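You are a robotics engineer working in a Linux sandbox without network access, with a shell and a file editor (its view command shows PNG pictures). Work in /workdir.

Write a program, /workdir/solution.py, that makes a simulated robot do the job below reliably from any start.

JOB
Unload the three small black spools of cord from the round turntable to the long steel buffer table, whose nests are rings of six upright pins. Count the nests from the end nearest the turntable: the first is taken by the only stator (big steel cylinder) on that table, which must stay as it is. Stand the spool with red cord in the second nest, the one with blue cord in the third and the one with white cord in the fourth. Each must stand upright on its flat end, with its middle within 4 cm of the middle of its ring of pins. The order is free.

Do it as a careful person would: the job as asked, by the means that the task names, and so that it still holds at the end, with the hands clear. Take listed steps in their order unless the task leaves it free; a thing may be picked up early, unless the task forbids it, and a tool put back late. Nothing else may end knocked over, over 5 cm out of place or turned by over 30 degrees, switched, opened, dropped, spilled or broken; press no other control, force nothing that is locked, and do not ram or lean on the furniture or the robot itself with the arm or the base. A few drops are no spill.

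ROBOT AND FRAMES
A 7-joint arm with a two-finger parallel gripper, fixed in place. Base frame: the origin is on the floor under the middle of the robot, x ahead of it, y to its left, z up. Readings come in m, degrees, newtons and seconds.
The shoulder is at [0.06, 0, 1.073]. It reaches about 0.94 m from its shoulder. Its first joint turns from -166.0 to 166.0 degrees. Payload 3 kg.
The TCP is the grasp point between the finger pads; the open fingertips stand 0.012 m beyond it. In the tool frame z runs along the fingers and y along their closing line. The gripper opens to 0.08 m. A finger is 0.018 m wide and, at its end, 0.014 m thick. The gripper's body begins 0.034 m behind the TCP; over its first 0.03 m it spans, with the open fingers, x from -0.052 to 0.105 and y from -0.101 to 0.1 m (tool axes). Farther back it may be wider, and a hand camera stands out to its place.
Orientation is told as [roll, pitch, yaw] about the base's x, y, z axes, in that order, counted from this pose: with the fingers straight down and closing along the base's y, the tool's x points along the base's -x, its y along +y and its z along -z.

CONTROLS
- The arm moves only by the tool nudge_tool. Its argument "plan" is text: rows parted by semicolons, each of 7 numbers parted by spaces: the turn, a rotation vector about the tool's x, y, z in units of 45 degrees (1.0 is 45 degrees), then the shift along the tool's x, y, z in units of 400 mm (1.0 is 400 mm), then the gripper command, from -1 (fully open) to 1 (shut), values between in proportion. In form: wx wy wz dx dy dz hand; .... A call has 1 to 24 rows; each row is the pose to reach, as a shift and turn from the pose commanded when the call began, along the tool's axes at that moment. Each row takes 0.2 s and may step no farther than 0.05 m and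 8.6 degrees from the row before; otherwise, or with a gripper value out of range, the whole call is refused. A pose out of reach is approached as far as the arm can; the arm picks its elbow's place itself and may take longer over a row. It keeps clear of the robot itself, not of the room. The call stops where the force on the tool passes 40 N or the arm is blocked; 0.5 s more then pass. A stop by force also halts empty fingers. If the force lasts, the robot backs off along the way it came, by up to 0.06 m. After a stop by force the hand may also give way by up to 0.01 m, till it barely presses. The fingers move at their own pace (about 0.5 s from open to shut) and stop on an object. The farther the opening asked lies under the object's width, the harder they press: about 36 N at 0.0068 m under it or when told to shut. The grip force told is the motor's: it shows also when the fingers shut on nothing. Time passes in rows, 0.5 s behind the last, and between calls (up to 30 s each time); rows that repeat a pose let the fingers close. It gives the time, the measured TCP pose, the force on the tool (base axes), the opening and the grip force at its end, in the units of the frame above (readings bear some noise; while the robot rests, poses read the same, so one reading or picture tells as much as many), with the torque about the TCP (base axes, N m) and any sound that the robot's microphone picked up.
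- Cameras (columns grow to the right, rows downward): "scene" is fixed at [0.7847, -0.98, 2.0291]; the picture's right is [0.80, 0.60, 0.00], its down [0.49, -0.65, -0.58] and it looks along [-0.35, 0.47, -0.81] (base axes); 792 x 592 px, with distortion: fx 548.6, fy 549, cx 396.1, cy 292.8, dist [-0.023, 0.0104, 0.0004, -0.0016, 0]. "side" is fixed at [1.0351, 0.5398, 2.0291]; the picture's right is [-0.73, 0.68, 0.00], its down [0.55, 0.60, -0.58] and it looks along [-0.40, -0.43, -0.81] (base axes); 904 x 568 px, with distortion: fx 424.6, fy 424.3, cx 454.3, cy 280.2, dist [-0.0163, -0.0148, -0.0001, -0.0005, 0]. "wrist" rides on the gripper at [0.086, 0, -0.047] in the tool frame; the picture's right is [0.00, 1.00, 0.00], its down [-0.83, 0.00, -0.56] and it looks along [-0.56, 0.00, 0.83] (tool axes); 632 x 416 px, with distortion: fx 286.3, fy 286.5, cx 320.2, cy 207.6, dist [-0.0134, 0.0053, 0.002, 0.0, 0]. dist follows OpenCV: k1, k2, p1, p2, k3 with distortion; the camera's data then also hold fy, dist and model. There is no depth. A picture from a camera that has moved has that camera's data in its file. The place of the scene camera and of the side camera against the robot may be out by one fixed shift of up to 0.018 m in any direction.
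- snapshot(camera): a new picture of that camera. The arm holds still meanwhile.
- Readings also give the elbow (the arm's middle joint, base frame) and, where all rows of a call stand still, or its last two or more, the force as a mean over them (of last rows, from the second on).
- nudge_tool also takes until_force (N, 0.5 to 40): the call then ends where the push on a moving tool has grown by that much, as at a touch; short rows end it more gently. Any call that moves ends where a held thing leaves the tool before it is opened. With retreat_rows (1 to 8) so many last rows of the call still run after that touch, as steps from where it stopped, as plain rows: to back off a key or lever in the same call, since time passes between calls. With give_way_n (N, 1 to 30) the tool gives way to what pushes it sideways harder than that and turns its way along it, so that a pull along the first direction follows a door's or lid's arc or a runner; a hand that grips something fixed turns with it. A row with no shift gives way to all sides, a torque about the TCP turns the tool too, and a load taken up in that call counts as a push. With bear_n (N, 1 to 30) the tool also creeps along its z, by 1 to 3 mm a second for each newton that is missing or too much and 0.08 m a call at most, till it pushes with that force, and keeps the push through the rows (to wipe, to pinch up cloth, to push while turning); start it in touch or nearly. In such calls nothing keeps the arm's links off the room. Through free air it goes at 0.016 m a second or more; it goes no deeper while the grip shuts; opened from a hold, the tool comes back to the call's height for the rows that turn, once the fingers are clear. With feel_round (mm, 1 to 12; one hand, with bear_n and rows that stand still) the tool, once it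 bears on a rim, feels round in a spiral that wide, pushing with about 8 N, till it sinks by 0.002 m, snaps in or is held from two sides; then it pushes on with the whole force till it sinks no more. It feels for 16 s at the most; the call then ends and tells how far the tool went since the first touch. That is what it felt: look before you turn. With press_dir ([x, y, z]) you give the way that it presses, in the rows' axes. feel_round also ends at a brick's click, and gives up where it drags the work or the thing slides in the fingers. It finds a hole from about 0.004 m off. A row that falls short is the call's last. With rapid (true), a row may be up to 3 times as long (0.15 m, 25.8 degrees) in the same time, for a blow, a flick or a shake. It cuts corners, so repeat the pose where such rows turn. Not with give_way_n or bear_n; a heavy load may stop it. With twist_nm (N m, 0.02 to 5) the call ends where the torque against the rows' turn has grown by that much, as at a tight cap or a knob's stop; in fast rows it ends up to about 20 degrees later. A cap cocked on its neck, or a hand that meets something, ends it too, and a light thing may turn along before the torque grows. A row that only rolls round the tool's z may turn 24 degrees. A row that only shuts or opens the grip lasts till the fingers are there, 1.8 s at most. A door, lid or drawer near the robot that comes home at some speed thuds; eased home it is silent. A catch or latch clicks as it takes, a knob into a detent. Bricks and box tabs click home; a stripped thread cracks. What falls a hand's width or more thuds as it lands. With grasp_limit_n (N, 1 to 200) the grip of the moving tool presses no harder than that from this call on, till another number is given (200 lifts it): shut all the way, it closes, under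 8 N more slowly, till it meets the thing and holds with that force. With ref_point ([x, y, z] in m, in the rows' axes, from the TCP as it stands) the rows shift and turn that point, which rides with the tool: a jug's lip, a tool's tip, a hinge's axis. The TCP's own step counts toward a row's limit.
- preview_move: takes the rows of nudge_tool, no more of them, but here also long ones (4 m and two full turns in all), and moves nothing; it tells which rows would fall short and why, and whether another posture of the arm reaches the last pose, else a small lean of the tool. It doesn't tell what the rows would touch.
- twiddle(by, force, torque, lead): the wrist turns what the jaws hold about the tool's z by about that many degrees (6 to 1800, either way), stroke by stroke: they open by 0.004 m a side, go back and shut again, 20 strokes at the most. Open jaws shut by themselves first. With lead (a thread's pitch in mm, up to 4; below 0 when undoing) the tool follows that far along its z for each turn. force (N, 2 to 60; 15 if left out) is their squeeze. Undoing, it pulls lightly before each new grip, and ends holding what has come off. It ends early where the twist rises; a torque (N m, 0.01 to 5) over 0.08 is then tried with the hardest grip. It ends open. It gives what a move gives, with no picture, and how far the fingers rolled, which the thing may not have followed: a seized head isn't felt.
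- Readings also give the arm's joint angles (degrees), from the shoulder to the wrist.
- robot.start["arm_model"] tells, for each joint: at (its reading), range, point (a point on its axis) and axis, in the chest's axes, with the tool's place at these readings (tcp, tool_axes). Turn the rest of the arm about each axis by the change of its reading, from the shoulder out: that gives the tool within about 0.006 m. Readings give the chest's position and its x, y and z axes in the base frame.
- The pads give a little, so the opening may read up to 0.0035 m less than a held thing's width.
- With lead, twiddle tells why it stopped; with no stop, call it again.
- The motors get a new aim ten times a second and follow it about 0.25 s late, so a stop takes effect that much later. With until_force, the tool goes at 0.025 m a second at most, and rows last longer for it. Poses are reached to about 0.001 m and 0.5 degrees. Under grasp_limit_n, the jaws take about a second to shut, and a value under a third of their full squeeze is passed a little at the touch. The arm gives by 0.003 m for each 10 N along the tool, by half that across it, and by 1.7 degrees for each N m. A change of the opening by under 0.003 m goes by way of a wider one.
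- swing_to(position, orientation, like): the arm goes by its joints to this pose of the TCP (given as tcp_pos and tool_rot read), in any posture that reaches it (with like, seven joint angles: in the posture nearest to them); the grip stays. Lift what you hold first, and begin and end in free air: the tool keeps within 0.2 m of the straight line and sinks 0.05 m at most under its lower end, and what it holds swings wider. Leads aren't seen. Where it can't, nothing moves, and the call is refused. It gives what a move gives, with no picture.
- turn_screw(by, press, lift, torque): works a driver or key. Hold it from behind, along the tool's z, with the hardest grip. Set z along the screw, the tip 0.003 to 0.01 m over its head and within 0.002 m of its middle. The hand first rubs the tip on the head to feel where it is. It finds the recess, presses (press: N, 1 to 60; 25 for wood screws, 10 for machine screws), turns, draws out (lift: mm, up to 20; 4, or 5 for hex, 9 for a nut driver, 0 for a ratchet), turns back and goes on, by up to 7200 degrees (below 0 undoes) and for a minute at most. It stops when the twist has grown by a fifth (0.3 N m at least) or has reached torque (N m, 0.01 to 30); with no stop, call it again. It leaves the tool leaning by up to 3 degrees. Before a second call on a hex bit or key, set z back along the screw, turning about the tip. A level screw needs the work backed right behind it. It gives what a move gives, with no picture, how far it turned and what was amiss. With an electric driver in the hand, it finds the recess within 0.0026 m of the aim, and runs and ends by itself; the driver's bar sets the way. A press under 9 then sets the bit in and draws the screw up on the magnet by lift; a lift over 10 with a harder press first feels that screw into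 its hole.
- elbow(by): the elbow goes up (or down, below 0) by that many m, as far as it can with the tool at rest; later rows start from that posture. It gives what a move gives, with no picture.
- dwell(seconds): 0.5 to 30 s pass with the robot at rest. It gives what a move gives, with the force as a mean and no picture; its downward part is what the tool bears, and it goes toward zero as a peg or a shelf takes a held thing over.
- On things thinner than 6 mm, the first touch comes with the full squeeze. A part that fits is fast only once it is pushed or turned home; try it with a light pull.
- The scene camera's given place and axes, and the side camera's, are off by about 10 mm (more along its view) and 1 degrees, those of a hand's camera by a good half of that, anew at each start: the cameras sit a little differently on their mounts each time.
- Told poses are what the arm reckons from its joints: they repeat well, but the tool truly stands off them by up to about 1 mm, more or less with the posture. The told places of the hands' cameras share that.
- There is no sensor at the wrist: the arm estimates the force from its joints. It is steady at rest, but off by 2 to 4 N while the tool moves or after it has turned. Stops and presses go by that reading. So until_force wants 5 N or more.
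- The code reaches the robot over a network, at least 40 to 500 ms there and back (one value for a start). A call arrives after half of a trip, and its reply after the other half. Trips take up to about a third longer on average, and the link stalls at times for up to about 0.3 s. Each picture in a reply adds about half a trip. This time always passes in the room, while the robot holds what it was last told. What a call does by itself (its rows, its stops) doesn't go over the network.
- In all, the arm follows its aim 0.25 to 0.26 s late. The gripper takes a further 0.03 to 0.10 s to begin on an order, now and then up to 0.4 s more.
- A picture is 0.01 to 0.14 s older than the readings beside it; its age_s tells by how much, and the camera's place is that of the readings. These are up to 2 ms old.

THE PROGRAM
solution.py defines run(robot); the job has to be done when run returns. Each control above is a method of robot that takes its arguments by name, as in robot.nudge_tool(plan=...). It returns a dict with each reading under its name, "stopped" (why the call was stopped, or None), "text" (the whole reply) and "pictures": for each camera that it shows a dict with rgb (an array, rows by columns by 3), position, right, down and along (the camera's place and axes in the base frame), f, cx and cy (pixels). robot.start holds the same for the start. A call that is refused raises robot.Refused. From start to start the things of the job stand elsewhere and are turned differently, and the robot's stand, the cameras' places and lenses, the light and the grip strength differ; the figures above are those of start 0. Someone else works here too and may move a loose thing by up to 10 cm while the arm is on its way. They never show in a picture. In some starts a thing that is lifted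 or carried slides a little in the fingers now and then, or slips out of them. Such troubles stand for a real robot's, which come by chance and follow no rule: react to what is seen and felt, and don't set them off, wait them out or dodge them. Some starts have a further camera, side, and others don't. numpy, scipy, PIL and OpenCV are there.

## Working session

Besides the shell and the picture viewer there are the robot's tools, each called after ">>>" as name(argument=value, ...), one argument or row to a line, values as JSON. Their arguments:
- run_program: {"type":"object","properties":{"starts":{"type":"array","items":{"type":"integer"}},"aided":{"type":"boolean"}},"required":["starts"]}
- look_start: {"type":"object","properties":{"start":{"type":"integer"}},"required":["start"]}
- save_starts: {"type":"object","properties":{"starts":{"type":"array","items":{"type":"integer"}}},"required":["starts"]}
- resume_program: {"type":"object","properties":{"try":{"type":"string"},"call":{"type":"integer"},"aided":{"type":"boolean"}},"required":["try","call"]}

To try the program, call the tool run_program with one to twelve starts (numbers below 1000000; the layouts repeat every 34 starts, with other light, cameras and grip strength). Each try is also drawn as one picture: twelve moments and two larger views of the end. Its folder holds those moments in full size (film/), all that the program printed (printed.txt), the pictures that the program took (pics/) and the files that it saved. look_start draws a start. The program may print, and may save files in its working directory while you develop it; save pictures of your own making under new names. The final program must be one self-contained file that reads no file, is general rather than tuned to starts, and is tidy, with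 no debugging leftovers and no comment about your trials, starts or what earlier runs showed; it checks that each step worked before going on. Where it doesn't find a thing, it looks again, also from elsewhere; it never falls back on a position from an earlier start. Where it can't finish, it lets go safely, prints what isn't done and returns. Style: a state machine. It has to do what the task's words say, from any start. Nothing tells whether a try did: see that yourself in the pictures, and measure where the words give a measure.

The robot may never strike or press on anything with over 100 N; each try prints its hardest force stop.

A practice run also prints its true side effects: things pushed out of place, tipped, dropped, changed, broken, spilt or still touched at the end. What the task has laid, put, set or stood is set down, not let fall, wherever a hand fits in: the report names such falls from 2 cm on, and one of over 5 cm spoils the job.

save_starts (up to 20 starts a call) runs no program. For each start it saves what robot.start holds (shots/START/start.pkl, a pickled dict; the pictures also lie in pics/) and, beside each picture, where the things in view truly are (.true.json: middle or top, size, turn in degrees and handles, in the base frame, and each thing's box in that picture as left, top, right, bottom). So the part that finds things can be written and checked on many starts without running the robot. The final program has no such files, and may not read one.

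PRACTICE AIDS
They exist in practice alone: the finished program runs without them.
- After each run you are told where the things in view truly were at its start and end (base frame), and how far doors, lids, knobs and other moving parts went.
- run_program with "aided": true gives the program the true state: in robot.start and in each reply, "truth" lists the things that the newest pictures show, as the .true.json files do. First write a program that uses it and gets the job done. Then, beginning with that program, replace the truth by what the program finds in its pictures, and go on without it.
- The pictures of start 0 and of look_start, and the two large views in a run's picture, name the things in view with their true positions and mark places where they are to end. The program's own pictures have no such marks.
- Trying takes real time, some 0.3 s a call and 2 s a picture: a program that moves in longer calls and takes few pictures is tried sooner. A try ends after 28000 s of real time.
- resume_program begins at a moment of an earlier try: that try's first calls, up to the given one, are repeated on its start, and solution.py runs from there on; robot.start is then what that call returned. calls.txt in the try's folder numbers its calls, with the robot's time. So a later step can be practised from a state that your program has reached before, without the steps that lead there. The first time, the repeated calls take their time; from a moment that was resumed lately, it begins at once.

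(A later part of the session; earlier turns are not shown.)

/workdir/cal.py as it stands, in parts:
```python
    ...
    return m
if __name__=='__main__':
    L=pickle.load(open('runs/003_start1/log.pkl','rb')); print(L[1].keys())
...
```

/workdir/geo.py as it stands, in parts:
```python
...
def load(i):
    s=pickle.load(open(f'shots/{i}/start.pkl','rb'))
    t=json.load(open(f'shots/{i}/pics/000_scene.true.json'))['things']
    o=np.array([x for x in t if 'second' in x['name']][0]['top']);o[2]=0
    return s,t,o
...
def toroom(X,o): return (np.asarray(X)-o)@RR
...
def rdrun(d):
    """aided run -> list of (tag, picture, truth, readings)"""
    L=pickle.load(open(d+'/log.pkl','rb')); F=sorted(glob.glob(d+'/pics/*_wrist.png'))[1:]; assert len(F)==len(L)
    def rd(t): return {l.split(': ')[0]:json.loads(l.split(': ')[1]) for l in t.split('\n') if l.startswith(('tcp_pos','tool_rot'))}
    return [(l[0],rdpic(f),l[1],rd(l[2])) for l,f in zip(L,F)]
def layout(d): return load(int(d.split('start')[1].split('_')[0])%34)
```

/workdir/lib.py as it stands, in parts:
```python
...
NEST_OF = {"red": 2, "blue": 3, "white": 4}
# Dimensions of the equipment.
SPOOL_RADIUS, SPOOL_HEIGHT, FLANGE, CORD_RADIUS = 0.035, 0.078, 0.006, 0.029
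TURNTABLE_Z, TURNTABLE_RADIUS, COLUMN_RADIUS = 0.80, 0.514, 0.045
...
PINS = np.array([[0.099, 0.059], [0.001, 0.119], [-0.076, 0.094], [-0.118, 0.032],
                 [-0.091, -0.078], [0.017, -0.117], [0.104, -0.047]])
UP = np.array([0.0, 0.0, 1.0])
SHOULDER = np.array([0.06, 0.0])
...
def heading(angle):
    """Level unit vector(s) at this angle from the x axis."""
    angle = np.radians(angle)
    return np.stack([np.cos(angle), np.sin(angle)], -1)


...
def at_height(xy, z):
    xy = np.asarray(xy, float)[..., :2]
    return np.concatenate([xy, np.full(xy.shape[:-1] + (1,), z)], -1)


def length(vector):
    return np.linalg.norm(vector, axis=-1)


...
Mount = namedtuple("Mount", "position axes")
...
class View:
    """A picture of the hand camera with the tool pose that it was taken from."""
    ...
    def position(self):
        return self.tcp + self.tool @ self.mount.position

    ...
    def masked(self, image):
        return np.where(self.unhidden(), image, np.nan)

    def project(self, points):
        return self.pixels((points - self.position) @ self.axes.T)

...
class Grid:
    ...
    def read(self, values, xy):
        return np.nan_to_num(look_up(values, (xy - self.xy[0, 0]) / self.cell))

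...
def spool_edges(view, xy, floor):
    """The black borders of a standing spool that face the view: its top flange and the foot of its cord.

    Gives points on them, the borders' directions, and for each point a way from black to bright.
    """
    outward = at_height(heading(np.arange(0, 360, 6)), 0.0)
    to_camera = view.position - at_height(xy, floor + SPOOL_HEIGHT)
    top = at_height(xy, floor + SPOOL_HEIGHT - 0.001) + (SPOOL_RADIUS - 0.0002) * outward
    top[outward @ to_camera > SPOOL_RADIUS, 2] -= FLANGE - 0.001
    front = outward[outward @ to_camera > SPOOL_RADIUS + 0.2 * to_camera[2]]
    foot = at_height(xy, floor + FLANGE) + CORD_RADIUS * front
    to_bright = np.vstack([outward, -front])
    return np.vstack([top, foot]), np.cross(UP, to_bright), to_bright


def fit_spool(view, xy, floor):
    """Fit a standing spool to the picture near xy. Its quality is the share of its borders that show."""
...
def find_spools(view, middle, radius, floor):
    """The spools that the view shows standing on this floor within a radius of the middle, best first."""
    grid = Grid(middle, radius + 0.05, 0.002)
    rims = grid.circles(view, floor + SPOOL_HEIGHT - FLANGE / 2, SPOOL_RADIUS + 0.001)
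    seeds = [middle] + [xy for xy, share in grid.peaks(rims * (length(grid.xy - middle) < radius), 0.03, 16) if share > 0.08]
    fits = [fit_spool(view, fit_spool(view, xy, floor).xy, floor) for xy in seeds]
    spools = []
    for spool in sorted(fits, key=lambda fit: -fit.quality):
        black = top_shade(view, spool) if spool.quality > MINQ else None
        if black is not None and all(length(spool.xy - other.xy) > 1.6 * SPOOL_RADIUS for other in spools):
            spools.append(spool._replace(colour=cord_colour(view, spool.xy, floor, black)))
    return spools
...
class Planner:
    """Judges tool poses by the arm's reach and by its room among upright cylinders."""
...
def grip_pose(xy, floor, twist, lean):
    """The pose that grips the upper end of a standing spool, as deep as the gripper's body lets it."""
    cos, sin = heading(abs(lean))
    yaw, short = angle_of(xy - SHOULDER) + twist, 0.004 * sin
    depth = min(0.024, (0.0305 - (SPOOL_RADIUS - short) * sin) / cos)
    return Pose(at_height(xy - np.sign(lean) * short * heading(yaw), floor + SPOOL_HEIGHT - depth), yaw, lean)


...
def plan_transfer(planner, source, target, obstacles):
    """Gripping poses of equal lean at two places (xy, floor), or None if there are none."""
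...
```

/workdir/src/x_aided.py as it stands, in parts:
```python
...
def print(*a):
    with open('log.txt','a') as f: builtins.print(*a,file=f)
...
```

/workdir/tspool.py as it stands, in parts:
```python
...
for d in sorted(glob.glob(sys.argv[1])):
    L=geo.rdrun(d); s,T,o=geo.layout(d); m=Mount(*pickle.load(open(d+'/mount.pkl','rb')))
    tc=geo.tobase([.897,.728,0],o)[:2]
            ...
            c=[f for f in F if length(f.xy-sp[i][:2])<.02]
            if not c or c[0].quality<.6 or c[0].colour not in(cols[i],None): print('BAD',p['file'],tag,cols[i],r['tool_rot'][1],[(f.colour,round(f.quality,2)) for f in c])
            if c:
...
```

```bash
cd /workdir && cat > ov.py <<'E'
import lib,geo,glob,sys,pickle
from lib import *
ims=[]
def crop(v,xy,floor,S=400):
    pts,_,_=spool_edges(v,xy,floor); px=v.project(pts)
    c=v.project(at_height(xy,floor+.045)); h=max(abs(px-c).max()*1.3,20); k=S/2/h
    M=np.array([[k,0,S/2-k*c[0]],[0,k,S/2-k*c[1]]])
    im=cv2.warpAffine(v.rgb[...,::-1],M,(S,S),flags=cv2.INTER_CUBIC)
    im=(255*(im/255.)**.7).astype(np.uint8)
    for p in px[::2]: cv2.circle(im,tuple(np.round((p-c)*k+S/2).astype(int)),1,(0,255,0),-1)
    return im
if __name__=='__main__':
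  for f,i in [('004_start2/022',0),('004_start2/031',0),('005_start10/028',0),('005_start10/056',1),('005_start11/059',1),('005_start14/019',2),('005_start14/037',0),('005_start3/060',1),('005_start5/021',0),('004_start0/061',1),('005_start12/070',1),('004_start8/020',2)]:
    d='runs/'+f.split('/')[0]; m=Mount(*pickle.load(open(d+'/mount.pkl','rb')))
    tag,p,tr,r=[l for l in geo.rdrun(d) if f[-3:]+'_wrist' in l[1]['file']][0]
    v=View(p,r,m); xy=np.array([x['centre'] for x in tr if 'spool' in x['name']][i][:2])
    s=fit_spool(v,fit_spool(v,xy,.8).xy,.8); im=crop(v,s.xy,.8); cv2.putText(im,f+' %.2f'%s.quality,(3,14),0,.5,(0,255,255)); ims.append(im)
  cv2.imwrite('v/ov.png',np.vstack([np.hstack(ims[k:k+4]) for k in (0,4,8)]))
E
python ov.py
```

```text
(no output)
```

View /workdir/v/ov.png

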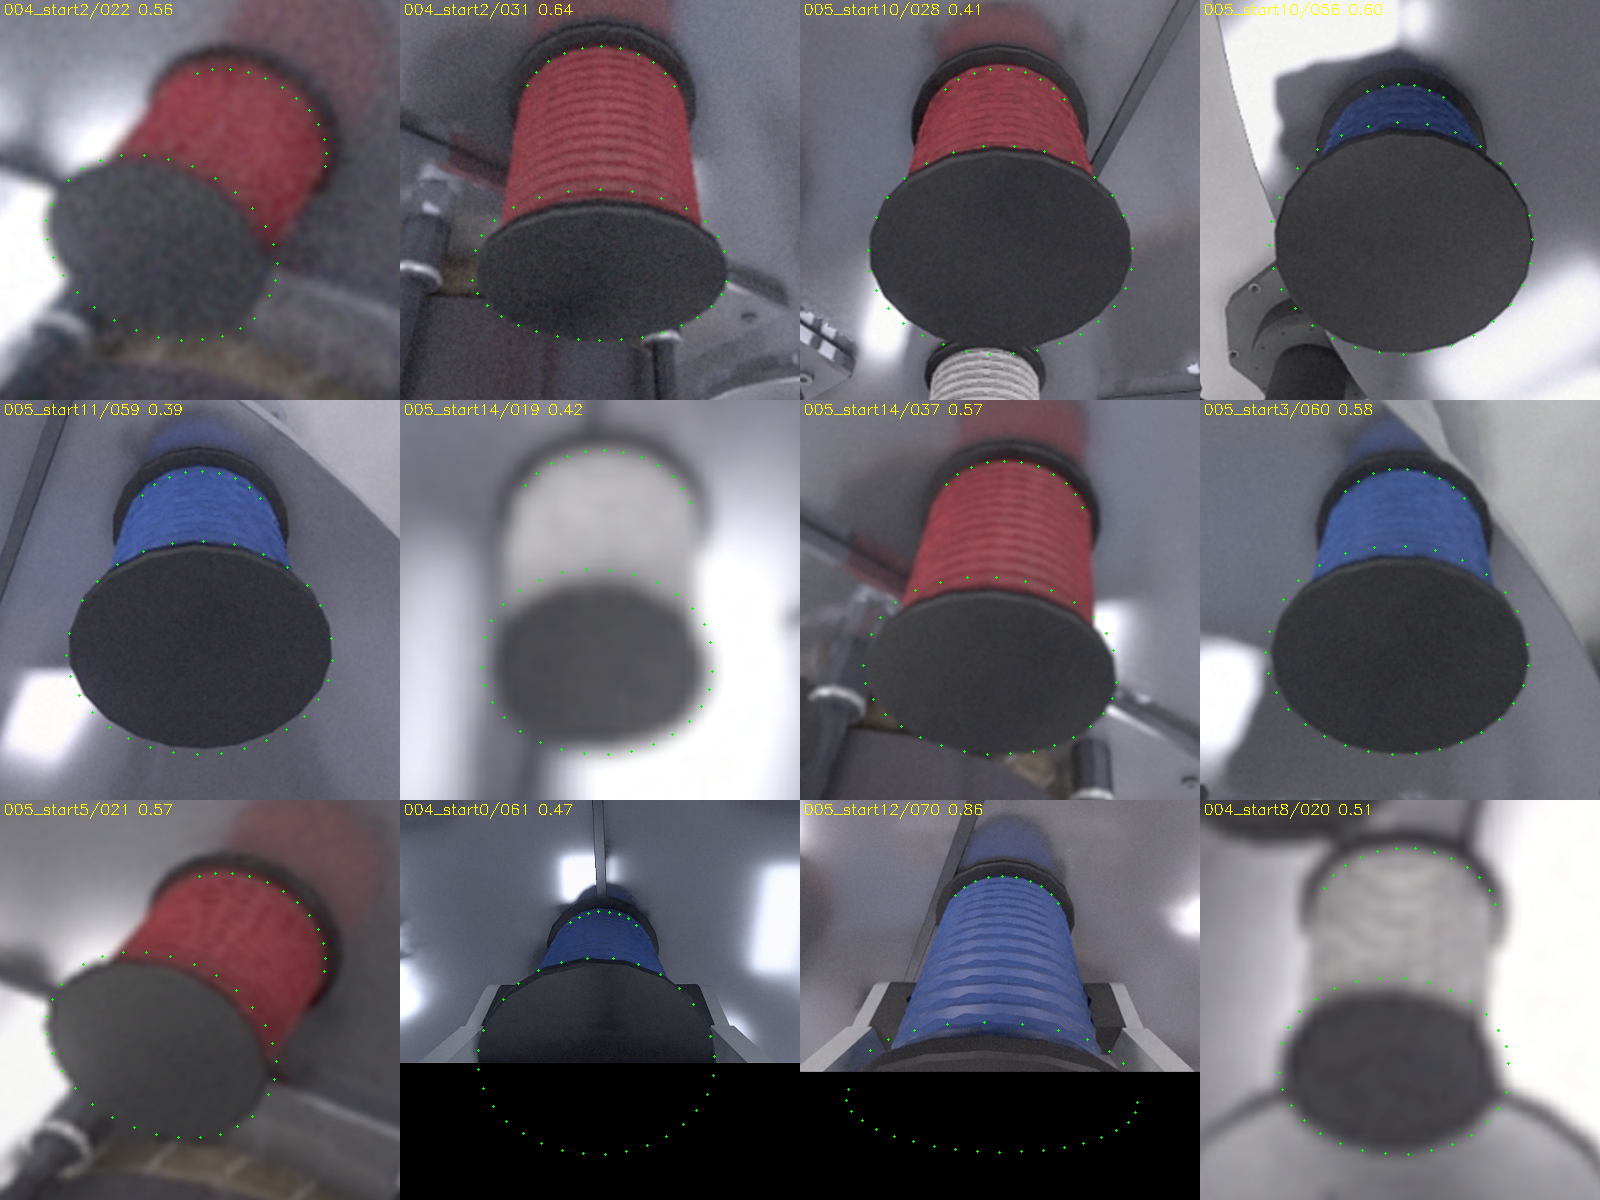

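```bash
cd /workdir && cat > tgeom.py <<'E'
import lib,geo,glob,sys,pickle
from lib import *
cols=['red','blue','white']; D=[]
for d in sorted(glob.glob('runs/00[45]*'))[::2]:
    L=geo.rdrun(d); m=Mount(*pickle.load(open(d+'/mount.pkl','rb')))
    for n,(tag,p,tr,r) in enumerate(L):
        kind=tag.split()[0]
        sp=[np.array(x['centre']) for x in tr if 'spool' in x['name']]
        if len(sp)<3 or (d.endswith('005_start11') and n>17): continue
        if kind in('over','placed'):
            v=View(p,r,m); mk=v.masked(v.shade); v.masked=(lambda im,mk=mk:mk); D.append((v,sp[cols.index(tag.split()[1])][:2],1. if kind=='placed' else .8))
print(len(D))
def mk(P):
    ztop,rtop,zlow,rc,zf=P
    def spool_edges(view, xy, floor):
        outward = at_height(heading(np.arange(0, 360, 6)), 0.0)
        to_camera = view.position - at_height(xy, floor + SPOOL_HEIGHT)
        top = at_height(xy, floor + SPOOL_HEIGHT - ztop) + rtop * outward
        top[outward @ to_camera > SPOOL_RADIUS, 2] -= zlow - ztop
        front = outward[outward @ to_camera > SPOOL_RADIUS + 0.2 * to_camera[2]]
        foot = at_height(xy, floor + zf) + rc * front
        to_bright = np.vstack([outward, -front])
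        return np.vstack([top, foot]), np.cross(UP, to_bright), to_bright
    return spool_edges
def ev(P):
    lib.spool_edges=mk(P); R=[]
    for v,xy,fl in D:
        s=lib.fit_spool(v,xy,fl); a=(v.position[:2]-xy); a/=length(a); R.append((s.quality,(s.xy-xy)@a*1000,length(s.xy-xy)*1000))
    R=np.array(R); return R.mean(0),R[:,0].min()
P=np.array([.0005,.0345,.003,.0297,.004])
for it in range(2):
  for k in range(5):
    best=None
    for dd in (-.001,-.0005,0,.0005,.001):
        Q=P.copy(); Q[k]+=dd; e=ev(Q)
        if best is None or e[0][0]>best[0][0][0]: best=(e,Q)
    P=best[1]; print(P*1000,best[0])
E
time python tgeom.py
```

```text
58
[ 1.5 34.5  3.  29.7  4. ] (array([0.9589, 0.2554, 1.176 ]), np.float64(0.7491267517742877))
[ 1.5 34.5  3.  29.7  4. ] (array([0.9589, 0.2554, 1.176 ]), np.float64(0.7491267517742877))
[ 1.5 34.5  3.  29.7  4. ] (array([0.9589, 0.2554, 1.176 ]), np.float64(0.7491267517742877))
[ 1.5 34.5  3.  29.2  4. ] (array([0.9594, 0.309 , 1.2168]), np.float64(0.7491267517742877))
[ 1.5 34.5  3.  29.2  4. ] (array([0.9594, 0.309 , 1.2168]), np.float64(0.7491267517742877))
[ 1.  34.5  3.  29.2  4. ] (array([0.9598, 0.4098, 1.2552]), np.float64(0.7486132568624593))
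[ 1.  34.5  3.  29.2  4. ] (array([0.9598, 0.4098, 1.2552]), np.float64(0.7486132568624593))
[ 1.  34.5  2.5 29.2  4. ] (array([0.9605, 0.4542, 1.2928]), np.float64(0.7486626135867491))
[ 1.  34.5  2.5 28.7  4. ] (array([0.9607, 0.5093, 1.3406]), np.float64(0.7486626135867491))
[ 1.  34.5  2.5 28.7  3. ] (array([0.9609, 0.4851, 1.3193]), np.float64(0.7486626135867491))
real	0m35.564s
user	0m35.421s
sys	0m0.282s
```

```bash
cd /workdir && python - <<'E'
import re
s=open('src/a_head.py').read()
s=s.replace("0.035, 0.078, 0.006, 0.029","0.035, 0.078, 0.003, 0.0295"); open('src/a_head.py','w').write(s)
s=open('src/b_vision.py').read()
s=s.replace("floor + SPOOL_HEIGHT - 0.001) + (SPOOL_RADIUS - 0.0002) * outward","floor + SPOOL_HEIGHT - FLANGE / 2) + (SPOOL_RADIUS - 0.0005) * outward").replace("-= FLANGE - 0.001","-= FLANGE / 2")
s=s.replace("FLANGE / 2, SPOOL_RADIUS + 0.001)","FLANGE / 2, SPOOL_RADIUS)")
open('src/b_vision.py','w').write(s)
E
cat src/a_head.py src/b_vision.py src/c_motion.py > lib.py; sed -i 's/quality<.6 or/quality<.7 or/' tspool.py; time python tspool.py 'runs/00[45]*' 2>&1 | tail -50
```

```text
BAD runs/004_start0/pics/019_wrist.png survey red 0.1 [('red', np.float64(0.64))]
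BAD runs/004_start0/pics/084_wrist.png hover white white 45.1 [(None, np.float64(0.68))]
BAD runs/004_start1/pics/070_wrist.png shut blue blue 0.0 [(None, np.float64(0.6))]
BAD runs/004_start13/pics/033_wrist.png shut red red -20.0 [(None, np.float64(0.65))]
BAD runs/004_start2/pics/020_wrist.png survey white -0.1 [('white', np.float64(0.67))]
BAD runs/004_start2/pics/059_wrist.png hover blue blue 0.0 []
BAD runs/004_start8/pics/020_wrist.png survey white -0.5 [('white', np.float64(0.69))]
BAD runs/005_start10/pics/060_wrist.png shut blue blue 9.8 [(None, np.float64(0.46))]
BAD runs/005_start14/pics/076_wrist.png shut blue blue 0.1 [(None, np.float64(0.61))]
BAD runs/005_start15/pics/062_wrist.png shut blue blue -0.4 [(None, np.float64(0.61))]
BAD runs/005_start17/pics/057_wrist.png hover blue blue 0.2 []
BAD runs/005_start3/pics/063_wrist.png shut blue blue -0.2 [(None, np.float64(0.46))]
BAD runs/005_start6/pics/065_wrist.png shut blue blue 10.0 [(None, np.float64(0.61))]
BAD runs/005_start7/pics/034_wrist.png shut red red -10.1 [(None, np.float64(0.66))]
survey 108 mean [-1.09 -1.95  0.94  1.  ] sd [1.5  2.14] max [5.82 9.24] minq 0.64
spools 108 mean [-1.22 -0.95  0.96  0.95] sd [1.13 1.58] max [5.67 6.35] minq 0.70
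over 61 mean [-0.99 -0.19  0.96  0.57] sd [0.6  0.79] max [2.54 2.24] minq 0.78
hover 59 mean [-0.83 -0.03  0.94  0.59] sd [2.07 1.47] max [12.62  8.02] minq 0.68
shut 53 mean [-0.19  0.08  0.86  0.  ] sd [1.29 0.83] max [4.33 2.01] minq 0.46
placed 52 mean [-1.04 -0.23  0.97  0.52] sd [0.64 0.72] max [4.   2.09] minq 0.75
853
(np.float64(1.0), 'blue', 'hover', 'runs/004_start2/pics/059_wrist.png')
(np.float64(1.0), 'blue', 'hover', 'runs/005_start17/pics/057_wrist.png')
(np.float64(0.5), 'white', 'spools', 'runs/005_start14/pics/024_wrist.png')
(np.float64(0.5), 'white', 'survey', 'runs/005_start5/pics/016_wrist.png')
(np.float64(0.49), 'white', 'spools', 'runs/005_start6/pics/022_wrist.png')
(np.float64(0.52), None, 'hover', 'runs/004_start2/pics/096_wrist.png')
(np.float64(0.5), None, 'hover', 'runs/005_start16/pics/061_wrist.png')
(np.float64(0.47), None, 'hover', 'runs/005_start12/pics/030_wrist.png')
(np.float64(0.58), None, 'survey', 'runs/005_start11/pics/018_wrist.png')
(np.float64(0.58), None, 'survey', 'runs/005_start7/pics/019_wrist.png')
real	2m45.149s
user	2m43.713s
sys	0m1.516s
```

```bash
cd /workdir && python - <<'E'
s=open('src/c_motion.py').read()
s=s.replace("0.004 * sin\n","0.011 * sin\n").replace("(0.0305 - (SPOOL","(0.0313 - (SPOOL")
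open('src/c_motion.py','w').write(s)
E
cat src/a_head.py src/b_vision.py src/c_motion.py > lib.py; cat tplan.py; grep -h MOVED runs/*/log.txt; python - <<'E'
import geo,numpy as np,glob,pickle
print({(tuple(np.round(geo.load(i)[0]['tcp_pos'],2)),tuple(geo.load(i)[0]['tool_rot'])) for i in range(40)})
for d in sorted(glob.glob('runs/00[45]*')):
    L=pickle.load(open(d+'/log.pkl','rb')); s,T,o=geo.layout(d); prev=None
    for tag,tr,_ in L:
        sp=np.array([x['centre'] for x in tr if 'spool' in x['name']])
        if len(sp)<3: continue
        if prev is not None and tag.startswith(('hover','over')):
            for a,b in zip(prev,sp):
                if .003<np.linalg.norm(a-b)<.15: print(d,tag,geo.toroom(a,o),geo.toroom(b,o),np.linalg.norm(a[:2]-[.06,0]).round(3),np.linalg.norm(b[:2]-[.06,0]).round(3))
        prev=sp
E
```

```text
from solution import *
import geo,time
for k in range(34):
    s,T,o=geo.load(k); o=o[:2]; pl=Planner(s); eu,ev=heading(45),heading(135)
    room=lambda u,v:o+u*eu+v*ev
    st=np.array([x for x in T if 'stator' in x['name']][0]['centre'][:2])
    nests={k:room(-.305*(k-2),0) for k in (1,2,3,4,5)}
    fixed=[(*st,.115,1.304),(*room(.9,.723),.045,1.6),(*room(.9,.723),.51,.8)]
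    for c in (room(.75,.465),room(.75,.98)): fixed+=[(*c,.13,.96),(*c,.11,1.11)]
    for n in nests.values(): fixed+=[(*(n+a*eu+b*ev),.01,1.062) for a,b in PINS]
    pos=[np.array(x['centre'][:2]) for x in T if 'spool' in x['name']]; out='%2d'%k; t=time.time()
    for i,col in enumerate(NEST_OF):
        obs=fixed+[(*p,.035,(.878 if j>i else 1.078)) for j,p in enumerate(pos) if j!=i]
        plan=plan_transfer(pl,(pos[i],.8),(nests[NEST_OF[col]],1.0),obs); pos[i]=nests[NEST_OF[col]]
        if plan is None: out+=' | NONE'; continue
        m=pl.margins(plan,obs)
        out+=' | L%d tw %d %d room %d %d reach %d'%(plan[0].lean,round(plan[0].as_polar()[3]),round(plan[1].as_polar()[3]),*(m[0]*1000),min(m[1])*1000)
    print(out,'%.1fs'%(time.time()-t))
MOVED [np.float64(0.0), np.float64(1.2718981877493183), np.float64(0.0)]
MOVED [np.float64(0.0), np.float64(0.08514693182963208), np.float64(0.0)]
MOVED [np.float64(0.02080865204668483), np.float64(0.0), np.float64(0.0)]
MOVED [np.float64(0.050219518117958876), np.float64(0.0), np.float64(0.0)]
MOVED [np.float64(0.0), np.float64(0.05594640292279751), np.float64(0.0)]
MOVED [np.float64(0.0), np.float64(0.03312099032335837), np.float64(0.0)]
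{((np.float64(0.45), np.float64(-0.11), np.float64(1.28)), (0.0, 0.1, 0.1)), ((np.float64(0.55), np.float64(0.12), np.float64(1.19)), (0.1, -0.1, 0.0)), ((np.float64(0.33), np.float64(0.41), np.float64(1.22)), (0.0, 0.0, 0.0)), ((np.float64(0.43), np.float64(0.05), np.float64(1.21)), (0.0, 0.0, -0.1)), ((np.float64(0.48), np.float64(0.26), np.float64(1.27)), (0.0, 0.0, -0.1)), ((np.float64(0.32), np.float64(0.27), np.float64(1.25)), (-0.1, 0.1, 0.0)), ((np.float64(0.38), np.float64(-0.12), np.float64(1.26)), (0.0, 0.0, 0.0)), ((np.float64(0.33), np.float64(-0.19), np.float64(1.22)), (-0.1, 0.0, 0.0)), ((np.float64(0.48), np.float64(0.09), np.float64(1.23)), (0.0, 0.0, -0.2)), ((np.float64(0.36), np.float64(0.15), np.float64(1.19)), (0.0, -0.1, 0.0)), ((np.float64(0.41), np.float64(-0.12), np.float64(1.24)), (-0.1, 0.0, 0.0)), ((np.float64(0.47), np.float64(0.06), np.float64(1.23)), (0.0, -0.1, 0.0)), ((np.float64(0.48), np.float64(0.06), np.float64(1.19)), (0.0, -0.1, 0.0)), ((np.float64(0.3), np.float64(0.27), np.float64(1.22)), (0.0, 0.0, 0.0)), ((np.float64(0.47), np.float64(0.14), np.float64(1.29)), (0.0, -0.1, 0.1)), ((np.float64(0.23), np.float64(-0.29), np.float64(1.24)), (0.0, 0.0, 0.0)), ((np.float64(0.45), np.float64(0.19), np.float64(1.21)), (0.0, 0.0, 0.0)), ((np.float64(0.39), np.float64(0.04), np.float64(1.29)), (0.0, 0.0, 0.0)), ((np.float64(0.4), np.float64(-0.11), np.float64(1.24)), (0.0, 0.1, -0.1)), ((np.float64(0.36), np.float64(-0.11), np.float64(1.2)), (0.0, 0.0, 0.0)), ((np.float64(0.29), np.float64(0.4), np.float64(1.27)), (0.0, -0.1, 0.0)), ((np.float64(0.3), np.float64(0.31), np.float64(1.27)), (0.1, 0.1, -0.1)), ((np.float64(0.41), np.float64(-0.12), np.float64(1.29)), (0.0, 0.0, 0.0)), ((np.float64(0.45), np.float64(0.05), np.float64(1.19)), (0.0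, 0.0, 0.0)), ((np.float64(0.48), np.float64(0.05), np.float64(1.28)), (0.0, 0.0, 0.0)), ((np.float64(0.41), np.float64(0.26), np.float64(1.21)), (0.0, -0.1, 0.0)), ((np.float64(0.29), np.float64(0.4), np.float64(1.25)), (-0.1, 0.0, -0.1)), ((np.float64(0.38), np.float64(0.21), np.float64(1.23)), (0.0, 0.0, 0.0)), ((np.float64(0.33), np.float64(-0.43), np.float64(1.26)), (0.0, 0.0, 0.0)), ((np.float64(0.4), np.float64(0.33), np.float64(1.23)), (0.0, 0.0, 0.0)), ((np.float64(0.41), np.float64(-0.26), np.float64(1.28)), (0.0, 0.0, 0.0)), ((np.float64(0.31), np.float64(0.41), np.float64(1.24)), (0.0, 0.0, 0.0)), ((np.float64(0.21), np.float64(0.4), np.float64(1.28)), (-0.1, 0.0, 0.0)), ((np.float64(0.36), np.float64(0.2), np.float64(1.19)), (0.0, 0.0, -0.1)), ((np.float64(0.36), np.float64(-0.21), np.float64(1.2)), (0.0, 0.0, 0.0)), ((np.float64(0.38), np.float64(-0.24), np.float64(1.29)), (-0.1, 0.1, 0.1)), ((np.float64(0.48), np.float64(-0.09), np.float64(1.23)), (-0.3, 0.3, 0.2)), ((np.float64(0.46), np.float64(0.26), np.float64(1.19)), (0.0, 0.0, 0.0)), ((np.float64(0.28), np.float64(-0.29), np.float64(1.27)), (0.0, 0.0, 0.0)), ((np.float64(0.24), np.float64(0.32), np.float64(1.2)), (0.0, -0.1, 0.1))}
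runs/004_start1 hover blue [0.4504 0.7771 0.839 ] [0.5112 0.7064 0.839 ] 0.525 0.555
runs/004_start13 hover white [0.7587 0.7644 0.839 ] [0.7849 0.6859 0.839 ] 0.871 0.875
runs/004_start2 hover blue [0.4441 0.7778 0.839 ] [0.4525 0.7227 0.839 ] 0.588 0.57
runs/005_start11 hover white [0.7255 0.7283 0.974 ] [0.734 0.717 0.917] 0.767 0.772
runs/005_start12 hover blue [0.5325 0.8323 0.839 ] [0.4872 0.7601 0.839 ] 0.691 0.618
runs/005_start14 hover red [0.4964 0.5332 0.839 ] [0.5169 0.5296 0.839 ] 0.621 0.641
runs/005_start14 over red [0.5169 0.5296 0.839 ] [0.5664 0.5211 0.839 ] 0.641 0.689
runs/005_start17 hover blue [0.4518 0.7955 0.839 ] [0.4674 0.7418 0.839 ] 0.559 0.556
runs/005_start17 over blue [0.4674 0.7418 0.839 ] [0.4766 0.7099 0.839 ] 0.556 0.558
```

```bash
cd /workdir && cat > tplan2.py <<'E'
from lib import *
import geo,time,sys
rng=np.random.default_rng(int(sys.argv[1])); N=F=0
for k in range(34):
    s,T,o=geo.load(k); o=o[:2]; pl=Planner(s); eu,ev=heading(45),heading(135)
    room=lambda u,v:o+u*eu+v*ev
    st=np.array([x for x in T if 'stator' in x['name']][0]['centre'][:2])
    nests={k:room(-.305*(k-2),0) for k in (1,2,3,4,5)}
    tc=room(.897,.728); S=(room(.752,.472),room(.745,.982))
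    fixed=[(*st,.12,1.304),(*tc,.045,1.6),(*tc,.51,.8)]
    for c in S: fixed+=[(*c,.13,.96),(*c,.11,1.11)]
    for n in nests.values(): fixed+=[(*(n+a*eu+b*ev),.016,1.062) for a,b in PINS]
    pos=[np.array(x['centre'][:2]) for x in T if 'spool' in x['name']]
    for i,col in enumerate(NEST_OF):
        obs=fixed+[(*p,.035,(.878 if j>i else 1.078)) for j,p in enumerate(pos) if j!=i]
        for t in range([1,1,4][i]):
            while True:
                p=pos[i]+(rng.uniform(.05,.1) if t<3 else 0)*heading(rng.uniform(0,360))
                if t==3 or (length(p-tc)>.11 and length(p-tc)<.48 and all(length(p-c)>.175 for c in S) and all(length(p-q)>.08 for j,q in enumerate(pos) if j!=i)): break
            plan=plan_transfer(pl,(p,.8),(nests[NEST_OF[col]],1.0),obs); N+=1
            if plan is None:
                F+=1; alone=plan_transfer(pl,(p,.8),(p,.8),obs)
                print(k,col,t,'room',((p-o)@np.array([eu,ev]).T).round(3),'reach %.3f'%length(p-SHOULDER),'pick alone',alone and alone[0].lean)
        pos[i]=nests[NEST_OF[col]]
print(F,N)
E
time (python tplan2.py 1 > /tmp/p1 & python tplan2.py 2 > /tmp/p2; wait); cat /tmp/p1 /tmp/p2
```

```text
2 white 1 room [0.805 0.794] reach 0.924 pick alone None
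3 white 1 room [0.782 0.781] reach 0.932 pick alone None
4 white 2 room [0.862 0.621] reach 0.930 pick alone None
8 white 0 room [0.751 0.798] reach 0.940 pick alone None
8 white 1 room [0.749 0.784] reach 0.933 pick alone None
8 white 2 room [0.77  0.772] reach 0.947 pick alone None
12 white 2 room [0.793 0.784] reach 0.910 pick alone None
17 white 2 room [0.795 0.773] reach 0.882 pick alone None
19 white 0 room [0.802 0.789] reach 0.893 pick alone None
22 white 0 room [0.786 0.81 ] reach 0.931 pick alone None
27 white 1 room [0.734 0.798] reach 0.945 pick alone None
29 white 0 room [0.766 0.785] reach 0.885 pick alone None
31 white 0 room [0.797 0.798] reach 0.855 pick alone None
31 white 2 room [0.774 0.797] reach 0.833 pick alone None
14 204
1 white 0 room [0.778 0.797] reach 0.836 pick alone None
4 white 1 room [0.854 0.616] reach 0.922 pick alone None
5 white 0 room [0.71  0.735] reach 0.926 pick alone None
10 white 2 room [0.768 0.794] reach 0.954 pick alone None
13 white 1 room [0.798 0.807] reach 0.922 pick alone None
14 white 1 room [0.749 0.768] reach 0.927 pick alone None
17 white 1 room [0.778 0.789] reach 0.869 pick alone None
19 white 0 room [0.772 0.809] reach 0.868 pick alone None
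23 white 1 room [0.741 0.803] reach 0.899 pick alone None
24 white 1 room [0.778 0.789] reach 0.869 pick alone None
27 white 2 room [0.773 0.767] reach 0.967 pick alone None
11 204
real	2m34.836s
user	4m54.949s
sys	0m6.515s
```

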